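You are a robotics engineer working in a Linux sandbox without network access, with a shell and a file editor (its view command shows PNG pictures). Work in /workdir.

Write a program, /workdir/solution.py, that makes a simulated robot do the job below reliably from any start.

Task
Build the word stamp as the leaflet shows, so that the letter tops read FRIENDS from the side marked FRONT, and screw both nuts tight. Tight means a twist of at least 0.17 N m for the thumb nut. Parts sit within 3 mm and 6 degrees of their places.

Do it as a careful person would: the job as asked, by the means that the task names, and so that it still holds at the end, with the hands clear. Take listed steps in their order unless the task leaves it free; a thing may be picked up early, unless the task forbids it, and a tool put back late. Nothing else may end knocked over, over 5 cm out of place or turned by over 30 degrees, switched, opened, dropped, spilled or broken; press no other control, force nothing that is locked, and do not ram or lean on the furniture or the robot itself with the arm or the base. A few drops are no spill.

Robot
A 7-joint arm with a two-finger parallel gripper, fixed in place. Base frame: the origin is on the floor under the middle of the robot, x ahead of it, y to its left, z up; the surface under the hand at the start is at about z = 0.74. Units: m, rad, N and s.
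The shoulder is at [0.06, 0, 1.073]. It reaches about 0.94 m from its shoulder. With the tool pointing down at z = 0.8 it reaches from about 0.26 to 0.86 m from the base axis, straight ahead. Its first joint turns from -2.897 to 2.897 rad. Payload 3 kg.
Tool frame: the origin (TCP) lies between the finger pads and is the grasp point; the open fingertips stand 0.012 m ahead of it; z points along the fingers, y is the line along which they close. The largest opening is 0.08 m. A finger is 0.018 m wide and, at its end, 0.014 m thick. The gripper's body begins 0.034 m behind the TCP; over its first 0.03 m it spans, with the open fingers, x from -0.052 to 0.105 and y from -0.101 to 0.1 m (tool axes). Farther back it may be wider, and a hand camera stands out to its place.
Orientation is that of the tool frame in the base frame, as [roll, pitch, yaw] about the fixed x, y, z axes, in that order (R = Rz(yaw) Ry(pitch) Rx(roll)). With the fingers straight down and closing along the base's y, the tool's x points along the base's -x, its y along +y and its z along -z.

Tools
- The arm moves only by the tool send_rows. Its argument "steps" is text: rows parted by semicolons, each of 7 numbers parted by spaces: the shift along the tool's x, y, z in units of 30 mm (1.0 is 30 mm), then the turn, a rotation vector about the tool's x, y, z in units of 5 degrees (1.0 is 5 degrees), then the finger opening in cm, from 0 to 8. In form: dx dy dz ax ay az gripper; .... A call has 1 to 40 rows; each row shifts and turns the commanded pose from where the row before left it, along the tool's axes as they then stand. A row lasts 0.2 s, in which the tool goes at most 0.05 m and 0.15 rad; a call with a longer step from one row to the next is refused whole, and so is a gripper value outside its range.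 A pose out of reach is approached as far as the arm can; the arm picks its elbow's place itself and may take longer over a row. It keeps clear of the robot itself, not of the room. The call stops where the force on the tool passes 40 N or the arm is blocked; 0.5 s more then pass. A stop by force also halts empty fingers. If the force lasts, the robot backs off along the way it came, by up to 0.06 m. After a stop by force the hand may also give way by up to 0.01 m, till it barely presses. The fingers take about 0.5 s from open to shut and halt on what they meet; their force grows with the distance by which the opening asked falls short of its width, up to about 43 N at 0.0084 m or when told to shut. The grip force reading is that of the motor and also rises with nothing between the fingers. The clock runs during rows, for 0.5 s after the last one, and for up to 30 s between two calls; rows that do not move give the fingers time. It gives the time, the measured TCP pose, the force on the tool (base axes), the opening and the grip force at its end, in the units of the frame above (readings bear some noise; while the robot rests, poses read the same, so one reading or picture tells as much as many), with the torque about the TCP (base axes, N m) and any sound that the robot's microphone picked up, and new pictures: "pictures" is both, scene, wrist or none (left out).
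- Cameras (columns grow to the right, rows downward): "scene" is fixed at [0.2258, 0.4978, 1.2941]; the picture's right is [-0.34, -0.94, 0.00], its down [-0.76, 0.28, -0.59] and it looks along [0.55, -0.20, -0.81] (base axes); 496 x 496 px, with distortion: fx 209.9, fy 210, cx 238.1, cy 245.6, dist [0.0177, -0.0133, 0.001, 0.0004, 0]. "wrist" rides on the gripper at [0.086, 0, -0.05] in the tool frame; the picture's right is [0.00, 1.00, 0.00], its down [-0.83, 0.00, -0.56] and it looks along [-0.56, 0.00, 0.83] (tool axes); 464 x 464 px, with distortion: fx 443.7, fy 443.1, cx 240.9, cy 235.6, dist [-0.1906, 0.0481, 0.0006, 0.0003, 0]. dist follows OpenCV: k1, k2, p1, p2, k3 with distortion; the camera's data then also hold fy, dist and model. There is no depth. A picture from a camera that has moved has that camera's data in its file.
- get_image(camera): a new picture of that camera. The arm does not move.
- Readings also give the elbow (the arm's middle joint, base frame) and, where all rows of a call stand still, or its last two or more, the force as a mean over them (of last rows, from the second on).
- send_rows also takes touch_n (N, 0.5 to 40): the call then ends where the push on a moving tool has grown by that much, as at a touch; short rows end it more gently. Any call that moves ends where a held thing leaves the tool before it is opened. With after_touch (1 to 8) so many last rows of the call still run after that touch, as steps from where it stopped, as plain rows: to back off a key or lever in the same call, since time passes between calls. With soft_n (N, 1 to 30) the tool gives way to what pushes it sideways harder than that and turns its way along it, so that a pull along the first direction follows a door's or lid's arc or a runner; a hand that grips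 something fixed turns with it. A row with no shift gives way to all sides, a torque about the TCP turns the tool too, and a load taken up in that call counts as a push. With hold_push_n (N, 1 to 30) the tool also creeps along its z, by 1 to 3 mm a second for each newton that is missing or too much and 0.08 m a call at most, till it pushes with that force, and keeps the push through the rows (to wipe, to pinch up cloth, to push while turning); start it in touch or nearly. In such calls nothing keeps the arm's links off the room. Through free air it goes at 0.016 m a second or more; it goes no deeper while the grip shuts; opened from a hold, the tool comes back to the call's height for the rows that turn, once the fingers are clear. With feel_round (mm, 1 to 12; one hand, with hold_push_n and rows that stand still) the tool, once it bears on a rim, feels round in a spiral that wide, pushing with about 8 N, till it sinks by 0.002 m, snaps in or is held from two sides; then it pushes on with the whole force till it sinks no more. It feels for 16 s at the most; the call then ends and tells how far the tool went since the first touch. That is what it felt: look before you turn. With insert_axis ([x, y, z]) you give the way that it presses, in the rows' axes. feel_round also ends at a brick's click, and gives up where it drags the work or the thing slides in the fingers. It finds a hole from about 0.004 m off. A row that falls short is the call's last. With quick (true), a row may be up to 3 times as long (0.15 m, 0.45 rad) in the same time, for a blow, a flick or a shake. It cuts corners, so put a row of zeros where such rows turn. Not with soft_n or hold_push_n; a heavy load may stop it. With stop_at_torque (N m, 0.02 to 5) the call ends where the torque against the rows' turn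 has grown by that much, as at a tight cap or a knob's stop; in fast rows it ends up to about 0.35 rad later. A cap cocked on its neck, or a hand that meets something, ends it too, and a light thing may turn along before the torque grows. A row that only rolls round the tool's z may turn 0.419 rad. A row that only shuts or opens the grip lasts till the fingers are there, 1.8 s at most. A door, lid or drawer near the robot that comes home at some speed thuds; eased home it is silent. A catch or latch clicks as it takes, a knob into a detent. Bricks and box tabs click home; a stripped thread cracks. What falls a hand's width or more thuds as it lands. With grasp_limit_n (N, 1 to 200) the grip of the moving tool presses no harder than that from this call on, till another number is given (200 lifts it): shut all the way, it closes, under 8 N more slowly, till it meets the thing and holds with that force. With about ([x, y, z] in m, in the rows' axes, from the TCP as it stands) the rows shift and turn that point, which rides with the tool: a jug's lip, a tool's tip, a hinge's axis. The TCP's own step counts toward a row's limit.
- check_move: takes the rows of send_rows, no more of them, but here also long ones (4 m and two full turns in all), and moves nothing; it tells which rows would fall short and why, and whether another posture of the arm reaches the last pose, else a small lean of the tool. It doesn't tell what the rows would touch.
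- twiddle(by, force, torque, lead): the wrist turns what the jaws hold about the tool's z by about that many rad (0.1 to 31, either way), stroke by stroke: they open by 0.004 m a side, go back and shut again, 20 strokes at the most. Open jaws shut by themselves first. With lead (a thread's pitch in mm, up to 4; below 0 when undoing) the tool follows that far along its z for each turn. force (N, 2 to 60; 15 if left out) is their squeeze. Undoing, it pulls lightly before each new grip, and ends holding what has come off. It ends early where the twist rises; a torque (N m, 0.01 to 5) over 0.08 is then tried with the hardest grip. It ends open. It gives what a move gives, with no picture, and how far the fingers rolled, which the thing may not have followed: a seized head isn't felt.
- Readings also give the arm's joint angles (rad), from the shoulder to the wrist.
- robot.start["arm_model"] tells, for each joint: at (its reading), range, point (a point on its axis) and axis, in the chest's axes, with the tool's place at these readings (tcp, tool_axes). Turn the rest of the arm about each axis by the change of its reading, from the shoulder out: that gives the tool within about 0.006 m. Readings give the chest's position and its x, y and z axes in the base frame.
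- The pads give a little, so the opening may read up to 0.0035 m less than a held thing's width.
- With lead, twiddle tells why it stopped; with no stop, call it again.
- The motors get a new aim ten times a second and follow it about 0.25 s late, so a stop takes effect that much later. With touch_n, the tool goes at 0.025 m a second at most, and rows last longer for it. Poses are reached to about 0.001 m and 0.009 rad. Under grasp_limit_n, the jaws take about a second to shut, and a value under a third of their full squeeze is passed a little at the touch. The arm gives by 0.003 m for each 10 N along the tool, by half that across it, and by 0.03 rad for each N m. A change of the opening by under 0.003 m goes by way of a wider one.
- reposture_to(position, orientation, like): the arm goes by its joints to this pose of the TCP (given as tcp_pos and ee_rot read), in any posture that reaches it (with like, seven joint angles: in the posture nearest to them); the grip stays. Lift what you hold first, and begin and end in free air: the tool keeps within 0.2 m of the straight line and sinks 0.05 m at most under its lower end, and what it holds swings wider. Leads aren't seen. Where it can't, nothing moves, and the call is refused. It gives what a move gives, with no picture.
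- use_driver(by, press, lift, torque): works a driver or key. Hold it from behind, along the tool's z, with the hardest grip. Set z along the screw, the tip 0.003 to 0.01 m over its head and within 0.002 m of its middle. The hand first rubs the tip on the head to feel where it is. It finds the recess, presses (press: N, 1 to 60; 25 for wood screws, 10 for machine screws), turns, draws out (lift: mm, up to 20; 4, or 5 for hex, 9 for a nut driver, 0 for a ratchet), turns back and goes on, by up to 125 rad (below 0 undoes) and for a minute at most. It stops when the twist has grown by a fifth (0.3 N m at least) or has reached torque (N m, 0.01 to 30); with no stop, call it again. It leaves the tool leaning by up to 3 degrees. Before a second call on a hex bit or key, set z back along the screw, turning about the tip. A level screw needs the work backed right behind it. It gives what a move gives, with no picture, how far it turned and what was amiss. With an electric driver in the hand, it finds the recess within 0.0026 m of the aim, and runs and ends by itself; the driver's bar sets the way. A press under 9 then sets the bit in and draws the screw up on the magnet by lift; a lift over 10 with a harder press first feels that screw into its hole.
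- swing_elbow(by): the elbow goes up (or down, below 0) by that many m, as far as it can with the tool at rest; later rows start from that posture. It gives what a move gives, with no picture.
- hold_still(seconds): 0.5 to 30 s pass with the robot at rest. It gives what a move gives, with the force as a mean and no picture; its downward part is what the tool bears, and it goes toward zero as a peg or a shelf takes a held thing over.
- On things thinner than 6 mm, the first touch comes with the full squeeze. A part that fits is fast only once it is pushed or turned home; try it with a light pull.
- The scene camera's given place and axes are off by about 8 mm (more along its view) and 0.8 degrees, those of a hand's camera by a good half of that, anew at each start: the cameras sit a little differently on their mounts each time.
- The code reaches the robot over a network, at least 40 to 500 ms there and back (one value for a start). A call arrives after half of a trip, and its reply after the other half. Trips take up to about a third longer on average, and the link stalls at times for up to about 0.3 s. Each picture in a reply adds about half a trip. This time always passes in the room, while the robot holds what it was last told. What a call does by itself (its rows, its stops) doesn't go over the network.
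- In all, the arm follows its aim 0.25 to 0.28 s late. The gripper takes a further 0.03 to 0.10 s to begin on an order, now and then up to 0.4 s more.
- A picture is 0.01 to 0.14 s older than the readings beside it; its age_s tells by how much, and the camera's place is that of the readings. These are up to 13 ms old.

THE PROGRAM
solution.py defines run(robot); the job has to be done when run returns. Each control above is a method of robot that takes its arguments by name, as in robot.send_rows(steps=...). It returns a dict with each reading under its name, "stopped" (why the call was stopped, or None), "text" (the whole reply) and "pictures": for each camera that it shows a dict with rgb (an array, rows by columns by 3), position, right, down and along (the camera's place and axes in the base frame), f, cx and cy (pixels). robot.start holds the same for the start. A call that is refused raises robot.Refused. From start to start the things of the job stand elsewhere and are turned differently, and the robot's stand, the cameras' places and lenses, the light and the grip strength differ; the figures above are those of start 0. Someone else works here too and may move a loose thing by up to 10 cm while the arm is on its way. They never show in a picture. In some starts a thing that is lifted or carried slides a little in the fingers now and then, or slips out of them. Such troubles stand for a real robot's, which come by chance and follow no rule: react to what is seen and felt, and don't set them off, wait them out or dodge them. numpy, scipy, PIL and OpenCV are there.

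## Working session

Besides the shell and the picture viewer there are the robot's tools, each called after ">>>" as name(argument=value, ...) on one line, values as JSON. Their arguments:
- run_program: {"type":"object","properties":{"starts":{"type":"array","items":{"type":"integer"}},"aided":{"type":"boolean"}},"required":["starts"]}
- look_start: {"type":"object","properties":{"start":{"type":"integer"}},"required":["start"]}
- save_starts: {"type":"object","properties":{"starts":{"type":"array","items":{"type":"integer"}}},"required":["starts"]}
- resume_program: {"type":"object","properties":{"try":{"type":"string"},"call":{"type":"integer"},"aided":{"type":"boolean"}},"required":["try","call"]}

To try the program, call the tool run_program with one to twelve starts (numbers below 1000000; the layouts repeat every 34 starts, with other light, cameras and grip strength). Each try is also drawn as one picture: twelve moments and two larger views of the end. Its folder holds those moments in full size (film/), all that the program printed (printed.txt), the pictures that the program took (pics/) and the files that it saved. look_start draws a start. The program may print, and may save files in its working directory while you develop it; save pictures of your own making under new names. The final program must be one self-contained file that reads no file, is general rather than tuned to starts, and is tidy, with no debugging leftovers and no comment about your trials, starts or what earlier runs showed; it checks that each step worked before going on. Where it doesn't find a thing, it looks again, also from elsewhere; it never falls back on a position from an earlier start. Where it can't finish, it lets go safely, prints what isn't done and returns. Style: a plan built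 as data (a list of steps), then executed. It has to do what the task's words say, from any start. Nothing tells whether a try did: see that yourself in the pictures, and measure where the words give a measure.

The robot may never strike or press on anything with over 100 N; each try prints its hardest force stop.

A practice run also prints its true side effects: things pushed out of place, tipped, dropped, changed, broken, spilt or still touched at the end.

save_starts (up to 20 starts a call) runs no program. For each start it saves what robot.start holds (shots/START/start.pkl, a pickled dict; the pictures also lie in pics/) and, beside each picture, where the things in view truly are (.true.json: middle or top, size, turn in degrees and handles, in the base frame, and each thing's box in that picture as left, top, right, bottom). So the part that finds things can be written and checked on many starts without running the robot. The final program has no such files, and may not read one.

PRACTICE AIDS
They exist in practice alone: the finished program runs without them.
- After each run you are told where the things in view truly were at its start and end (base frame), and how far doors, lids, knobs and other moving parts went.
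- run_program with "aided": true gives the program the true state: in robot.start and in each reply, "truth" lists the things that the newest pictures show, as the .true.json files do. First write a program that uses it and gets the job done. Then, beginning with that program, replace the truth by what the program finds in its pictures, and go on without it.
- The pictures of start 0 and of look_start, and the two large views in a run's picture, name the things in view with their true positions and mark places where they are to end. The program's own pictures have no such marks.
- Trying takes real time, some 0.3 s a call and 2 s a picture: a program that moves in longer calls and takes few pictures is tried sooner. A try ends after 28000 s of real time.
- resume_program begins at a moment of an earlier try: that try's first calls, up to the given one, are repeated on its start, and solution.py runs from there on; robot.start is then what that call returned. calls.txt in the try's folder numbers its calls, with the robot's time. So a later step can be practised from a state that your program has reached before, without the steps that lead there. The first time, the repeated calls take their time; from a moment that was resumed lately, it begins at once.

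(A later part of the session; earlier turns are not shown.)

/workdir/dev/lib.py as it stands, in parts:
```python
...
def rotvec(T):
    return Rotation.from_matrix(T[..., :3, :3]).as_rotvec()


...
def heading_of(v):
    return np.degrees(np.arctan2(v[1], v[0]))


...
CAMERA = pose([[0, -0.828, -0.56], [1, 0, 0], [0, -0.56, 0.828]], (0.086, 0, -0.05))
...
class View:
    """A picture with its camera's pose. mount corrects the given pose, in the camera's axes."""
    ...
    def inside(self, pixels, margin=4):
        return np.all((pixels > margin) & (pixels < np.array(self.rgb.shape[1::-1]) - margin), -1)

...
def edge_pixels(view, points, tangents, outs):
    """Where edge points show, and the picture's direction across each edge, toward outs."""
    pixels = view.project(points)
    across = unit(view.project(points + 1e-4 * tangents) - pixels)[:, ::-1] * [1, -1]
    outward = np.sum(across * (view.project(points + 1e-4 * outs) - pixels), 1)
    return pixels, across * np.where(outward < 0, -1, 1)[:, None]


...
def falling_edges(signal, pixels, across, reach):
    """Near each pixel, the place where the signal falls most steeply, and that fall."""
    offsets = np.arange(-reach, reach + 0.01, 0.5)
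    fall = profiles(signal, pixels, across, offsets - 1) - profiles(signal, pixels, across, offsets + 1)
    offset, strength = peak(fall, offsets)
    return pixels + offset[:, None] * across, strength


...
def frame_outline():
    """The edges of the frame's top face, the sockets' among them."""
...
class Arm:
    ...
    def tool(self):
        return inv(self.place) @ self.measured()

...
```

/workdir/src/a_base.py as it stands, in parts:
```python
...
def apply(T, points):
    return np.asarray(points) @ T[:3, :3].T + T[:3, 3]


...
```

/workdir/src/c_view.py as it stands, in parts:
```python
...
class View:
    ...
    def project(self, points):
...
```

>>> run_program(starts=[8,10,38,45,49,51,52,56], aided=true)

```text
start 8: the program ran to its end; ended at 94 s after 53 calls; force stops 0; side effects: none; picture: runs/008_start8/film.png
truly, at the start (base frame, m): red letter peg middle [0.716, -0.098, 0.767], turned 82.0 degrees; orange letter peg middle [0.677, -0.019, 0.767], turned 178.0 degrees; yellow letter peg middle [0.669, 0.204, 0.758], turned -31.0 degrees; green letter peg middle [0.649, 0.227, 0.758], turned 6.0 degrees; teal letter peg middle [0.742, -0.151, 0.767], turned 15.0 degrees; blue letter peg middle [0.629, 0.126, 0.767], turned 93.0 degrees; purple letter peg middle [0.557, 0.212, 0.749], turned 111.0 degrees; handle bar middle [0.736, -0.347, 0.765], turned -107.0 degrees; thumb nut middle [0.583, -0.43, 0.756], turned 90.0 degrees; thumb nut middle [0.583, -0.5, 0.756], turned 90.0 degrees; letter frame middle [0.623, -0.23, 0.794], turned -90.0 degrees
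truly, at the end (base frame, m): red letter peg middle [0.716, -0.098, 0.767], turned 82.0 degrees; orange letter peg middle [0.677, -0.019, 0.767], turned 178.0 degrees; yellow letter peg middle [0.669, 0.204, 0.758], turned -31.0 degrees; green letter peg middle [0.649, 0.227, 0.758], turned 6.0 degrees; teal letter peg middle [0.742, -0.151, 0.767], turned 15.0 degrees; blue letter peg middle [0.629, 0.126, 0.767], turned 93.0 degrees; purple letter peg middle [0.557, 0.212, 0.749], turned 111.0 degrees; handle bar middle [0.736, -0.347, 0.765], turned -107.0 degrees; yellow baby t-shirt middle [0.89, 0.128, 0.771]; black letter peg middle [0.713, 0.043, 0.767], turned -90.0 degrees; grey letter peg middle [0.643, 0.043, 0.767], turned -90.0 degrees; pink letter peg middle [0.573, 0.043, 0.767], turned -90.0 degrees; word stamp leaflet middle [0.931, -0.217, 0.873], turned -90.0 degrees; word stamp board middle [0.658, -0.23, 0.757], turned -90.0 degrees
first 0.989010989010989
frame [ 0.6233 -0.2305  0.7783] -90.0474946469048 [-0.38  0.21  0.37  0.06 -0.32  0.02] 0.9142857142857143

start 10: the program ran to its end; ended at 73 s after 45 calls; force stops 0; side effects: none; picture: runs/008_start10/film.png
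truly, at the start (base frame, m): red letter peg middle [0.469, 0.205, 0.758], turned 50.0 degrees; orange letter peg middle [0.645, 0.529, 0.767], turned -109.0 degrees; yellow letter peg middle [0.503, 0.323, 0.749], turned -19.0 degrees; green letter peg middle [0.398, 0.648, 0.758], turned -47.0 degrees; teal letter peg middle [0.716, 0.463, 0.767], turned -138.0 degrees; blue letter peg middle [0.675, 0.558, 0.767], turned -64.0 degrees; purple letter peg middle [0.566, 0.257, 0.758], turned 31.0 degrees; handle bar middle [0.827, 0.304, 0.765], turned 129.0 degrees; thumb nut middle [0.8, 0.148, 0.756], turned -50.0 degrees; thumb nut middle [0.872, 0.094, 0.756], turned 135.0 degrees; pink letter peg middle [0.481, 0.471, 0.767], turned -45.0 degrees; letter frame middle [0.709, 0.313, 0.794], turned -45.0 degrees; grey letter peg middle [0.53, 0.52, 0.767], turned -45.0 degrees; word stamp board middle [0.734, 0.338, 0.757], turned -45.0 degrees; black letter peg middle [0.58, 0.57, 0.767], turned -45.0 degrees
truly, at the end (base frame, m): red letter peg middle [0.469, 0.205, 0.758], turned 50.0 degrees; orange letter peg middle [0.645, 0.529, 0.767], turned -109.0 degrees; yellow letter peg middle [0.503, 0.323, 0.749], turned -19.0 degrees; green letter peg middle [0.398, 0.648, 0.758], turned -47.0 degrees; teal letter peg middle [0.716, 0.463, 0.767], turned -138.0 degrees; blue letter peg middle [0.675, 0.558, 0.767], turned -64.0 degrees; purple letter peg middle [0.566, 0.257, 0.758], turned 31.0 degrees; handle bar middle [0.827, 0.304, 0.765], turned 129.0 degrees; thumb nut middle [0.8, 0.148, 0.756], turned -50.0 degrees; thumb nut middle [0.872, 0.094, 0.756], turned 135.0 degrees; yellow baby t-shirt middle [0.645, 0.755, 0.771]; black letter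 peg middle [0.58, 0.57, 0.767], turned -45.0 degrees; grey letter peg middle [0.53, 0.52, 0.767], turned -45.0 degrees; pink letter peg middle [0.481, 0.471, 0.767], turned -45.0 degrees; word stamp leaflet middle [0.919, 0.511, 0.873], turned -42.0 degrees; word stamp board middle [0.734, 0.338, 0.757], turned -45.0 degrees
first 0.8901098901098901
frame [0.7082 0.3142 0.7803] -44.84582760600422 [ 0.76 -2.78 -2.4  -0.05  0.54  0.57] 0.7956043956043956

start 38: the program ran to its end; ended at 124 s after 58 calls; force stops 0; side effects: none; picture: runs/008_start38/film.png
truly, at the start (base frame, m): red letter peg middle [0.44, -0.287, 0.758], turned 26.0 degrees; orange letter peg middle [0.526, -0.232, 0.767], turned -176.0 degrees; yellow letter peg middle [0.631, 0.207, 0.758], turned -6.0 degrees; green letter peg middle [0.427, 0.001, 0.758], turned 170.0 degrees; teal letter peg middle [0.757, -0.129, 0.767], turned 4.0 degrees; blue letter peg middle [0.478, -0.124, 0.758], turned 39.0 degrees; purple letter peg middle [0.678, -0.05, 0.767], turned -32.0 degrees; handle bar middle [0.732, -0.415, 0.765], turned -86.0 degrees; thumb nut middle [0.583, -0.43, 0.756], turned 90.0 degrees; thumb nut middle [0.583, -0.5, 0.756], turned 90.0 degrees; letter frame middle [0.623, -0.23, 0.794], turned -90.0 degrees
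truly, at the end (base frame, m): red letter peg middle [0.44, -0.287, 0.758], turned 26.0 degrees; orange letter peg middle [0.526, -0.232, 0.767], turned -176.0 degrees; yellow letter peg middle [0.631, 0.207, 0.758], turned -6.0 degrees; green letter peg middle [0.427, 0.001, 0.758], turned 170.0 degrees; teal letter peg middle [0.757, -0.129, 0.767], turned 4.0 degrees; blue letter peg middle [0.478, -0.124, 0.758], turned 39.0 degrees; purple letter peg middle [0.678, -0.05, 0.767], turned -32.0 degrees; handle bar middle [0.732, -0.415, 0.765], turned -86.0 degrees; thumb nut middle [0.583, -0.43, 0.756], turned 90.0 degrees; thumb nut middle [0.583, -0.5, 0.756], turned 90.0 degrees; yellow baby t-shirt middle [0.89, 0.128, 0.771]; black letter peg middle [0.713, 0.043, 0.767], turned -90.0 degrees; grey letter peg middle [0.643, 0.043, 0.767], turned -90.0 degrees; pink letter peg middle [0.573, 0.043, 0.767], turned -90.0 degrees; word stamp leaflet middle [0.915, -0.254, 0.873], turned -94.0 degrees; word stamp board middle [0.658, -0.23, 0.757], turned -90.0 degrees
first 0.9065934065934066
frame [ 0.6242 -0.2292  0.7794] -90.0331645553027 [ 3.18  3.37  4.43 -0.42 -0.41  0.25] 0.8791208791208791
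yellow baby t-shirt no clear way for the arm

start 45: the program ran to its end; ended at 113 s after 57 calls; force stops 0; side effects: none; picture: runs/008_start45/film.png
truly, at the start (base frame, m): red letter peg middle [0.687, 0.377, 0.767], turned 82.0 degrees; orange letter peg middle [0.68, 0.173, 0.767], turned -176.0 degrees; yellow letter peg middle [0.526, 0.23, 0.758], turned -118.0 degrees; green letter peg middle [0.389, 0.335, 0.751], turned 117.0 degrees; teal letter peg middle [0.717, 0.42, 0.767], turned -76.0 degrees; blue letter peg middle [0.756, 0.361, 0.767], turned -21.0 degrees; purple letter peg middle [0.604, 0.262, 0.767], turned 21.0 degrees; handle bar middle [0.882, 0.023, 0.765], turned 55.0 degrees; thumb nut middle [0.787, 0.108, 0.756], turned 135.0 degrees; thumb nut middle [0.834, 0.076, 0.756], turned -154.0 degrees
truly, at the end (base frame, m): yellow letter peg middle [0.526, 0.23, 0.758], turned -118.0 degrees; green letter peg middle [0.389, 0.335, 0.751], turned 117.0 degrees; purple letter peg middle [0.604, 0.262, 0.767], turned 21.0 degrees; yellow baby t-shirt middle [0.61, 0.72, 0.771]; black letter peg middle [0.544, 0.535, 0.767], turned -45.0 degrees; grey letter peg middle [0.495, 0.485, 0.767], turned -45.0 degrees; pink letter peg middle [0.445, 0.436, 0.767], turned -45.0 degrees; word stamp leaflet middle [0.895, 0.465, 0.873], turned -45.0 degrees; word stamp board middle [0.699, 0.303, 0.757], turned -45.0 degrees; letter frame middle [0.674, 0.278, 0.794], turned -45.0 degrees
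first 0.9945054945054945
frame [0.6734 0.2774 0.7784] -45.31911401461049 [-1.59 -2.15  9.24 -0.08 -0.28 -0.05] 0.9021978021978022

start 49: the program ran to its end; ended at 93 s after 51 calls; force stops 0; side effects: none; picture: runs/008_start49/film.png
truly, at the start (base frame, m): red letter peg middle [0.718, -0.164, 0.767], turned -65.0 degrees; orange letter peg middle [0.407, -0.041, 0.758], turned 169.0 degrees; yellow letter peg middle [0.765, -0.277, 0.767], turned -109.0 degrees; green letter peg middle [0.712, -0.049, 0.767], turned -99.0 degrees; teal letter peg middle [0.465, -0.024, 0.752], turned 70.0 degrees; blue letter peg middle [0.778, 0.011, 0.767], turned 13.0 degrees; purple letter peg middle [0.547, -0.168, 0.767], turned 97.0 degrees; handle bar middle [0.489, -0.42, 0.762], turned -63.0 degrees; thumb nut middle [0.583, -0.43, 0.756], turned 90.0 degrees; thumb nut middle [0.583, -0.5, 0.756], turned 90.0 degrees; letter frame middle [0.623, -0.23, 0.794], turned -90.0 degrees
truly, at the end (base frame, m): red letter peg middle [0.718, -0.164, 0.767], turned -65.0 degrees; orange letter peg middle [0.407, -0.041, 0.758], turned 169.0 degrees; yellow letter peg middle [0.765, -0.277, 0.767], turned -109.0 degrees; green letter peg middle [0.712, -0.049, 0.767], turned -99.0 degrees; teal letter peg middle [0.465, -0.024, 0.752], turned 70.0 degrees; blue letter peg middle [0.778, 0.011, 0.767], turned 13.0 degrees; purple letter peg middle [0.547, -0.168, 0.767], turned 97.0 degrees; handle bar middle [0.489, -0.42, 0.762], turned -63.0 degrees; yellow baby t-shirt middle [0.89, 0.128, 0.771]; black letter peg middle [0.713, 0.043, 0.767], turned -90.0 degrees; grey letter peg middle [0.643, 0.043, 0.767], turned -90.0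 degrees; pink letter peg middle [0.573, 0.043, 0.767], turned -90.0 degrees; word stamp leaflet middle [0.912, -0.199, 0.873], turned -87.0 degrees; word stamp board middle [0.658, -0.23, 0.757], turned -90.0 degrees
first 1.0
frame [ 0.6242 -0.2301  0.7783] -90.13031351796057 [ 0.26 -3.88  6.81 -0.15 -0.41  0.01] 0.9032967032967033

start 51: the program ran to its end; ended at 108 s after 51 calls; force stops 0; side effects: none; picture: runs/008_start51/film.png
truly, at the start (base frame, m): red letter peg middle [0.534, -0.145, 0.767], turned -6.0 degrees; orange letter peg middle [0.762, -0.007, 0.767], turned -58.0 degrees; yellow letter peg middle [0.501, 0.268, 0.752], turned -63.0 degrees; green letter peg middle [0.706, 0.245, 0.752], turned 15.0 degrees; teal letter peg middle [0.43, -0.033, 0.758], turned 168.0 degrees; blue letter peg middle [0.461, -0.163, 0.758], turned -9.0 degrees; purple letter peg middle [0.543, -0.092, 0.767], turned 130.0 degrees; handle bar middle [0.711, -0.449, 0.765], turned 79.0 degrees; thumb nut middle [0.566, -0.361, 0.756], turned 172.0 degrees; thumb nut middle [0.564, -0.463, 0.756], turned -135.0 degrees; letter frame middle [0.623, -0.18, 0.794], turned -90.0 degrees; word stamp board middle [0.658, -0.18, 0.757], turned -90.0 degrees; pink letter peg middle [0.573, 0.093, 0.767], turned -90.0 degrees
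truly, at the end (base frame, m): red letter peg middle [0.534, -0.145, 0.767], turned -6.0 degrees; orange letter peg middle [0.762, -0.007, 0.767], turned -58.0 degrees; yellow letter peg middle [0.501, 0.268, 0.752], turned -63.0 degrees; green letter peg middle [0.706, 0.245, 0.752], turned 15.0 degrees; teal letter peg middle [0.43, -0.033, 0.758], turned 168.0 degrees; blue letter peg middle [0.461, -0.163, 0.758], turned -9.0 degrees; purple letter peg middle [0.543, -0.092, 0.767], turned 130.0 degrees; handle bar middle [0.711, -0.449, 0.765], turned 79.0 degrees; thumb nut middle [0.566, -0.361, 0.756], turned 172.0 degrees; thumb nut middle [0.564, -0.463, 0.756], turned -135.0 degrees; letter frame middle [0.623, -0.18, 0.794], turned -90.0 degrees; word stamp board middle [0.658, -0.18, 0.757], turned -90.0 degrees; pink long-sleeved baby top middle [0.888, -0.542, 0.766]
first 1.0
frame [ 0.6222 -0.1806  0.7787] -89.93765676422399 [-5.03 -0.46  0.18 -0.09  0.54  0.35] 0.8967032967032967
yellow baby t-shirt no clear way for the arm
yellow baby t-shirt no clear way for the arm

start 52: the program ran to its end; ended at 97 s after 50 calls; force stops 0; side effects: none; picture: runs/008_start52/film.png
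truly, at the start (base frame, m): red letter peg middle [0.506, -0.254, 0.758], turned -124.0 degrees; orange letter peg middle [0.548, -0.158, 0.767], turned 1.0 degrees; yellow letter peg middle [0.466, -0.103, 0.758], turned 139.0 degrees; green letter peg middle [0.686, -0.175, 0.767], turned 115.0 degrees; teal letter peg middle [0.547, 0.178, 0.758], turned -153.0 degrees; blue letter peg middle [0.784, 0.008, 0.767], turned 108.0 degrees; purple letter peg middle [0.808, 0.192, 0.75], turned 42.0 degrees; handle bar middle [0.67, -0.553, 0.765], turned 97.0 degrees; thumb nut middle [0.595, -0.418, 0.756], turned 1.0 degrees; thumb nut middle [0.589, -0.512, 0.756], turned -155.0 degrees; pink letter peg middle [0.573, 0.043, 0.767], turned -90.0 degrees; grey letter peg middle [0.643, 0.043, 0.767], turned -90.0 degrees; black letter peg middle [0.713, 0.043, 0.767], turned -90.0 degrees
truly, at the end (base frame, m): red letter peg middle [0.506, -0.254, 0.758], turned -124.0 degrees; orange letter peg middle [0.548, -0.158, 0.767], turned 1.0 degrees; yellow letter peg middle [0.466, -0.103, 0.758], turned 139.0 degrees; green letter peg middle [0.686, -0.175, 0.767], turned 115.0 degrees; teal letter peg middle [0.547, 0.178, 0.758], turned -153.0 degrees; blue letter peg middle [0.784, 0.008, 0.767], turned 108.0 degrees; purple letter peg middle [0.808, 0.192, 0.75], turned 42.0 degrees; handle bar middle [0.67, -0.553, 0.765], turned 97.0 degrees; thumb nut middle [0.595, -0.418, 0.756], turned 1.0 degrees; thumb nut middle [0.589, -0.512, 0.756], turned -155.0 degrees; yellow baby t-shirt middle [0.891, 0.128, 0.771]; black letter peg middle [0.713, 0.043, 0.767], turned -90.0 degrees; grey letter peg middle [0.643, 0.043, 0.767], turned -90.0 degrees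; pink letter peg middle [0.573, 0.043, 0.767], turned -90.0 degrees; word stamp leaflet middle [0.929, -0.275, 0.873], turned -91.0 degrees; word stamp board middle [0.658, -0.23, 0.757], turned -90.0 degrees
first 0.8681318681318682
frame [ 0.6228 -0.2307  0.7787] -90.05478267457644 [ 1.27  2.38 -6.69  0.33  0.37  0.49] 0.8824175824175824

start 56: the program ran to its end; ended at 101 s after 49 calls; force stops 0; side effects: none; picture: runs/008_start56/film.png
truly, at the start (base frame, m): red letter peg middle [0.455, 0.42, 0.767], turned 138.0 degrees; orange letter peg middle [0.299, 0.385, 0.758], turned -160.0 degrees; yellow letter peg middle [0.583, 0.459, 0.767], turned -6.0 degrees; green letter peg middle [0.185, 0.592, 0.758], turned -21.0 degrees; teal letter peg middle [0.483, 0.388, 0.767], turned 158.0 degrees; blue letter peg middle [0.466, 0.721, 0.767], turned -128.0 degrees; purple letter peg middle [0.271, 0.693, 0.758], turned 34.0 degrees; handle bar middle [0.641, 0.132, 0.762], turned 122.0 degrees; thumb nut middle [0.681, 0.214, 0.756], turned 135.0 degrees; thumb nut middle [0.73, 0.165, 0.756], turned 135.0 degrees; pink letter peg middle [0.339, 0.542, 0.767], turned -45.0 degrees; grey letter peg middle [0.389, 0.591, 0.767], turned -45.0 degrees; black letter peg middle [0.438, 0.641, 0.767], turned -45.0 degrees
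truly, at the end (base frame, m): red letter peg middle [0.455, 0.42, 0.767], turned 138.0 degrees; yellow letter peg middle [0.583, 0.459, 0.767], turned -6.0 degrees; green letter peg middle [0.185, 0.592, 0.758], turned -21.0 degrees; teal letter peg middle [0.483, 0.388, 0.767], turned 158.0 degrees; blue letter peg middle [0.466, 0.721, 0.767], turned -128.0 degrees; purple letter peg middle [0.271, 0.693, 0.758], turned 34.0 degrees; handle bar middle [0.641, 0.132, 0.762], turned 122.0 degrees; thumb nut middle [0.681, 0.214, 0.756], turned 135.0 degrees; thumb nut middle [0.73, 0.165, 0.756], turned 135.0 degrees; yellow baby t-shirt middle [0.504, 0.826, 0.771]; pink letter peg middle [0.339, 0.542, 0.767], turned -45.0 degrees; word stamp leaflet middle [0.763, 0.603, 0.873], turned -49.0 degrees; word stamp board middle [0.593, 0.409, 0.757], turned -45.0 degrees; letter frame middle [0.568, 0.384, 0.794], turned -45.0 degrees
first 0.9945054945054945
frame [0.5669 0.3849 0.7769] -45.17637096368077 [-1.85  0.51  4.03 -0.08 -0.67  0.22] 0.9054945054945055
```

```bash
cd /workdir; ls runs; grep -h "frame\|first\|Trouble\|no " runs/008*/printed.txt
```

```text
002_start1
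004_start0
005_start14
006_start0
007_start10
007_start8
008_start10
008_start38
008_start45
008_start49
008_start51
008_start52
008_start56
008_start8
first 0.8901098901098901
frame [0.7082 0.3142 0.7803] -44.84582760600422 [ 0.76 -2.78 -2.4  -0.05  0.54  0.57] 0.7956043956043956
first 0.9065934065934066
frame [ 0.6242 -0.2292  0.7794] -90.0331645553027 [ 3.18  3.37  4.43 -0.42 -0.41  0.25] 0.8791208791208791
yellow baby t-shirt no clear way for the arm
first 0.9945054945054945
frame [0.6734 0.2774 0.7784] -45.31911401461049 [-1.59 -2.15  9.24 -0.08 -0.28 -0.05] 0.9021978021978022
first 1.0
frame [ 0.6242 -0.2301  0.7783] -90.13031351796057 [ 0.26 -3.88  6.81 -0.15 -0.41  0.01] 0.9032967032967033
first 1.0
frame [ 0.6222 -0.1806  0.7787] -89.93765676422399 [-5.03 -0.46  0.18 -0.09  0.54  0.35] 0.8967032967032967
yellow baby t-shirt no clear way for the arm
yellow baby t-shirt no clear way for the arm
first 0.8681318681318682
frame [ 0.6228 -0.2307  0.7787] -90.05478267457644 [ 1.27  2.38 -6.69  0.33  0.37  0.49] 0.8824175824175824
first 0.9945054945054945
frame [0.5669 0.3849 0.7769] -45.17637096368077 [-1.85  0.51  4.03 -0.08 -0.67  0.22] 0.9054945054945055
first 0.989010989010989
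frame [ 0.6233 -0.2305  0.7783] -90.0474946469048 [-0.38  0.21  0.37  0.06 -0.32  0.02] 0.9142857142857143
```

```bash
cd /workdir; cat > dev/t_cal.py <<'E'
import sys,pickle,time,glob; sys.path.insert(0,'dev')
from lib import *
np.set_printoptions(suppress=True,linewidth=200)
for s in (10,45,56):
    D=pickle.load(open(f'runs/008_start{s}/log.pkl','rb'))
    V=[View(p,D['place'],D['mount'],inv(D['place'])@t) for n,p,t in D['log']]
    C=np.array([np.r_[(X:=inv(t)@v.given)[:3,3]*1e3,np.degrees(rotvec(inv(CAMERA)@X))] for v,(n,p,t) in zip(V,D['log'])])
    print(s,'cam in tool mean',C.mean(0).round(2),'std',C.std(0).round(3))
    o=frame_outline()
    for k,v in enumerate(V[:5]):
        px,ac=edge_pixels(v,*o); f,st=falling_edges(v.rgb[...,0]-v.rgb[...,2],px,ac,3); use=v.inside(px)&(st>3)
        r=((f-px)*ac).sum(1)[use]; A=ac[use]; w=abs(r)<1.5
        sh=np.linalg.lstsq(np.c_[A,np.ones(len(A))][w],r[w],rcond=None)[0]
        print('  view',k,'age',v.picture['age_s'],'n',use.sum(),'med',np.median(abs(r)).round(2),'shift px,bias',sh.round(2),'after',np.median(abs(r-np.c_[A,np.ones(len(A))]@sh)).round(2), 'lean/hd',np.degrees(np.arcsin(v.tool[2,0])).round(),heading_of(-v.tool[:,0]).round())
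E
python3 dev/t_cal.py
python3 - <<'E'
import sys,pickle; sys.path.insert(0,'/workdir/dev')
from lib import *
ims=[]
for s in (10,38,52):
    D=pickle.load(open(f'runs/008_start{s}/log.pkl','rb'))
    S=[p['rgb'][::-1,::-1,::-1] for n,p,t in D['log'] if n=='survey']
    ims.append(np.vstack([np.hstack([S[3],S[2],S[1]]),np.hstack([S[4],S[5],S[0]])]))
cv2.imwrite('dev/a.png',np.vstack([ims[0],ims[2]])[:,:])
E
```

```text
10 cam in tool mean [ 82.81   1.34 -50.33  -0.09   0.14  -0.28] std [15.854  4.11   2.755  0.053  0.418  0.943]
  view 0 age 0.073 n 182 med 0.31 shift px,bias [-0.05 -0.13  0.19] after 0.28 lean/hd 10.0 90.0
  view 1 age 0.078 n 169 med 0.45 shift px,bias [ 0.37 -0.54 -0.04] after 0.33 lean/hd 20.0 120.0
  view 2 age 0.08 n 158 med 0.18 shift px,bias [ 0.   -0.19  0.03] after 0.2 lean/hd -10.0 90.0
  view 3 age 0.065 n 169 med 0.55 shift px,bias [-0.5   0.84 -0.05] after 0.31 lean/hd 10.0 -180.0
  view 4 age 0.062 n 169 med 0.54 shift px,bias [ 0.23  0.78 -0.09] after 0.28 lean/hd 10.0 0.0
45 cam in tool mean [ 86.57  -0.48 -50.69  -0.18   0.02  -0.02] std [3.174 3.141 1.881 0.097 0.111 0.239]
  view 0 age 0.035 n 182 med 0.2 shift px,bias [ 0.04 -0.02 -0.  ] after 0.21 lean/hd 20.0 90.0
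  view 1 age 0.049 n 148 med 0.25 shift px,bias [-0.3   0.17 -0.14] after 0.26 lean/hd 20.0 90.0
  view 2 age 0.043 n 161 med 0.28 shift px,bias [ 0.15  0.08 -0.08] after 0.21 lean/hd -10.0 90.0
  view 3 age 0.034 n 167 med 0.24 shift px,bias [ 0.08 -0.04 -0.23] after 0.18 lean/hd 10.0 180.0
  view 4 age 0.031 n 168 med 0.23 shift px,bias [ 0.02 -0.15 -0.2 ] after 0.22 lean/hd 10.0 -0.0
56 cam in tool mean [ 86.64   0.99 -50.5   -0.11   0.07  -0.14] std [2.29  2.585 0.956 0.122 0.133 0.261]
  view 0 age 0.094 n 182 med 0.26 shift px,bias [-0.31 -0.04  0.03] after 0.24 lean/hd 20.0 90.0
  view 1 age 0.098 n 151 med 0.34 shift px,bias [ 0.28  0.18 -0.03] after 0.23 lean/hd 20.0 90.0
  view 2 age 0.09 n 162 med 0.27 shift px,bias [0.35 0.07 0.1 ] after 0.23 lean/hd -10.0 90.0
  view 3 age 0.096 n 166 med 0.32 shift px,bias [-0.07 -0.3  -0.18] after 0.24 lean/hd 10.0 -180.0
  view 4 age 0.089 n 169 med 0.29 shift px,bias [-0.18  0.16 -0.12] after 0.24 lean/hd 10.0 -0.0
```

View /workdir/dev/a.png

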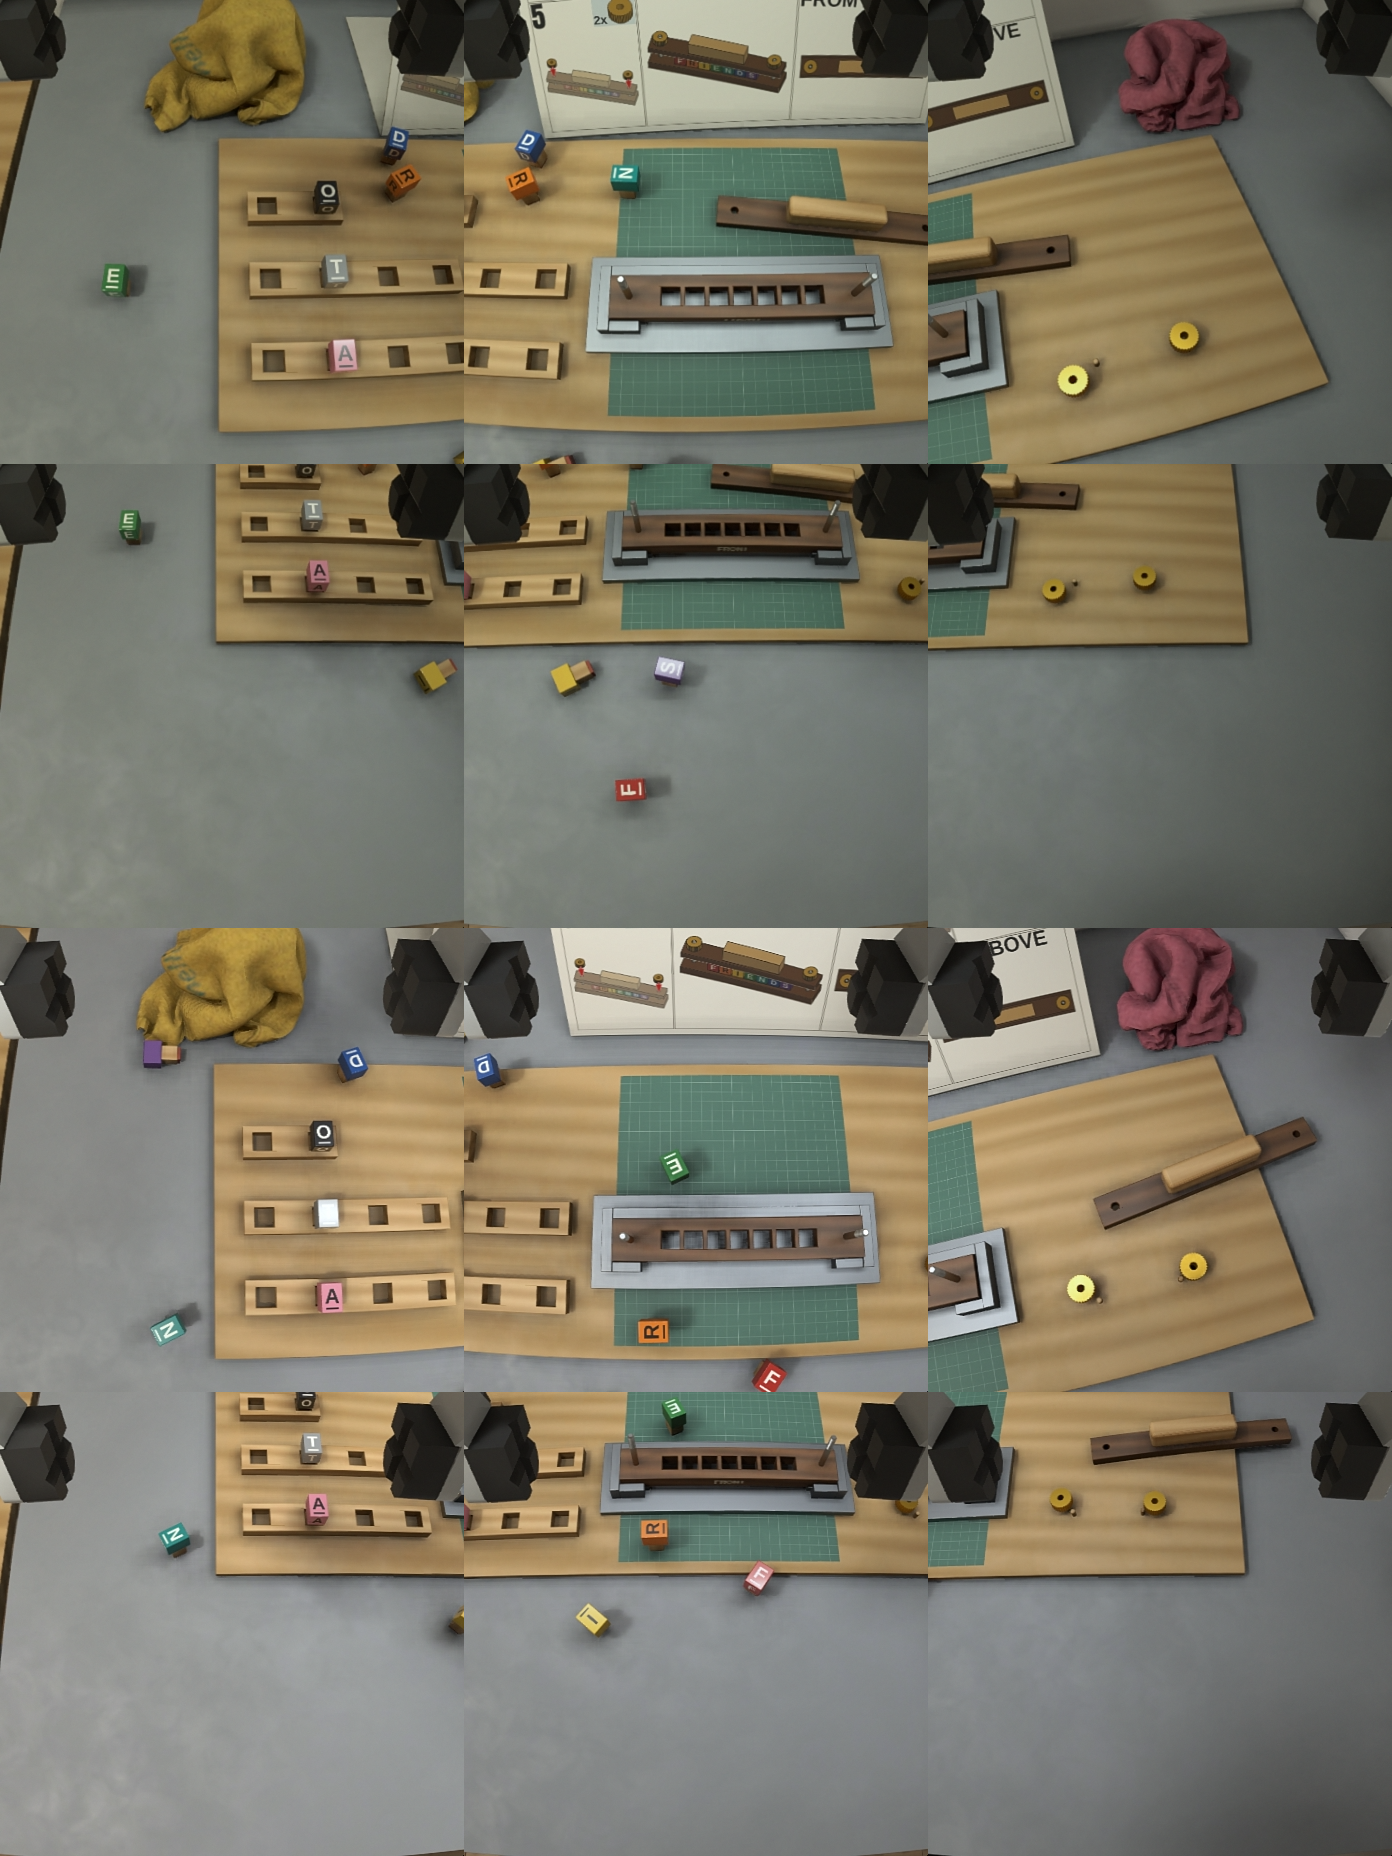

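```bash
cd /workdir; cat > dev/data.py <<'E'
import sys,pickle,time,glob; sys.path.insert(0,'/workdir/dev')
import numpy as np
np.set_printoptions(suppress=True,linewidth=200)
def load(s,lib):
    D=pickle.load(open(glob.glob(f'/workdir/runs/008_start{s}/log.pkl')[0],'rb'))
    D['views']=[(n,lib.View(p,D['place'],D['mount'],np.linalg.inv(D['place'])@t)) for n,p,t in D['log']]
    return D
STARTS=(8,10,38,45,49,51,52,56)
E
python3 - <<'E'
import sys; sys.path.insert(0,'/workdir/dev')
from data import *; import lib; from lib import *
ims=[];tops={}
for s in STARTS:
    D=load(s,lib)
    C=np.array([np.r_[(X:=inv(t)@v.given)[:3,3]*1e3,np.degrees(rotvec(inv(CAMERA)@X))] for (_,v),(n,p,t) in list(zip(D['views'],D['log']))[5:]])
    print(s,C.mean(0).round(2),C.std(0).round(2))
    for n,v in D['views']:
        if 'peg' in n and (D['truth'][n]['tilt'] or (n[0] in 'oy' and s in (8,49,51))):
            px=v.project(apply(inv(D['place']),D['truth'][n]['centre']))
            im=cv2.resize(cv2.getRectSubPix(v.picture['rgb'][:,:,::-1].copy(),(130,130),tuple(map(float,px))),(195,195),interpolation=cv2.INTER_CUBIC)
            cv2.putText(im,f"{s} {n[:3]} {D['truth'][n]['tilt']}",(2,12),0,.45,(0,255,255)); ims.append(im)
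while len(ims)%8: ims.append(ims[0]*0)
cv2.imwrite('dev/a.png',np.vstack([np.hstack(ims[i:i+8]) for i in range(0,len(ims),8)]))
E
```

```text
8 [ 86.05  -0.36 -49.97  -0.18   0.02   0.03] [0.8  0.72 0.29 0.07 0.08 0.07]
10 [ 86.11   0.58 -50.11  -0.09   0.02  -0.01] [0.66 0.94 0.35 0.06 0.09 0.05]
38 [ 85.69   0.37 -50.19  -0.15   0.01   0.04] [0.65 0.6  0.33 0.06 0.05 0.07]
45 [ 86.62  -0.16 -49.89  -0.19   0.01   0.03] [0.76 0.71 0.53 0.1  0.09 0.06]
49 [ 85.33  -0.19 -49.97  -0.15   0.03   0.01] [0.86 0.73 0.56 0.1  0.07 0.07]
51 [ 86.43  -0.75 -49.75  -0.12   0.01   0.03] [0.71 0.75 0.35 0.06 0.08 0.13]
52 [ 86.23  -0.41 -49.96  -0.16   0.02  -0.06] [0.56 0.79 0.35 0.09 0.08 0.06]
56 [ 85.91   0.53 -50.11  -0.11   0.04  -0.05] [0.48 0.63 0.37 0.13 0.12 0.06]
```

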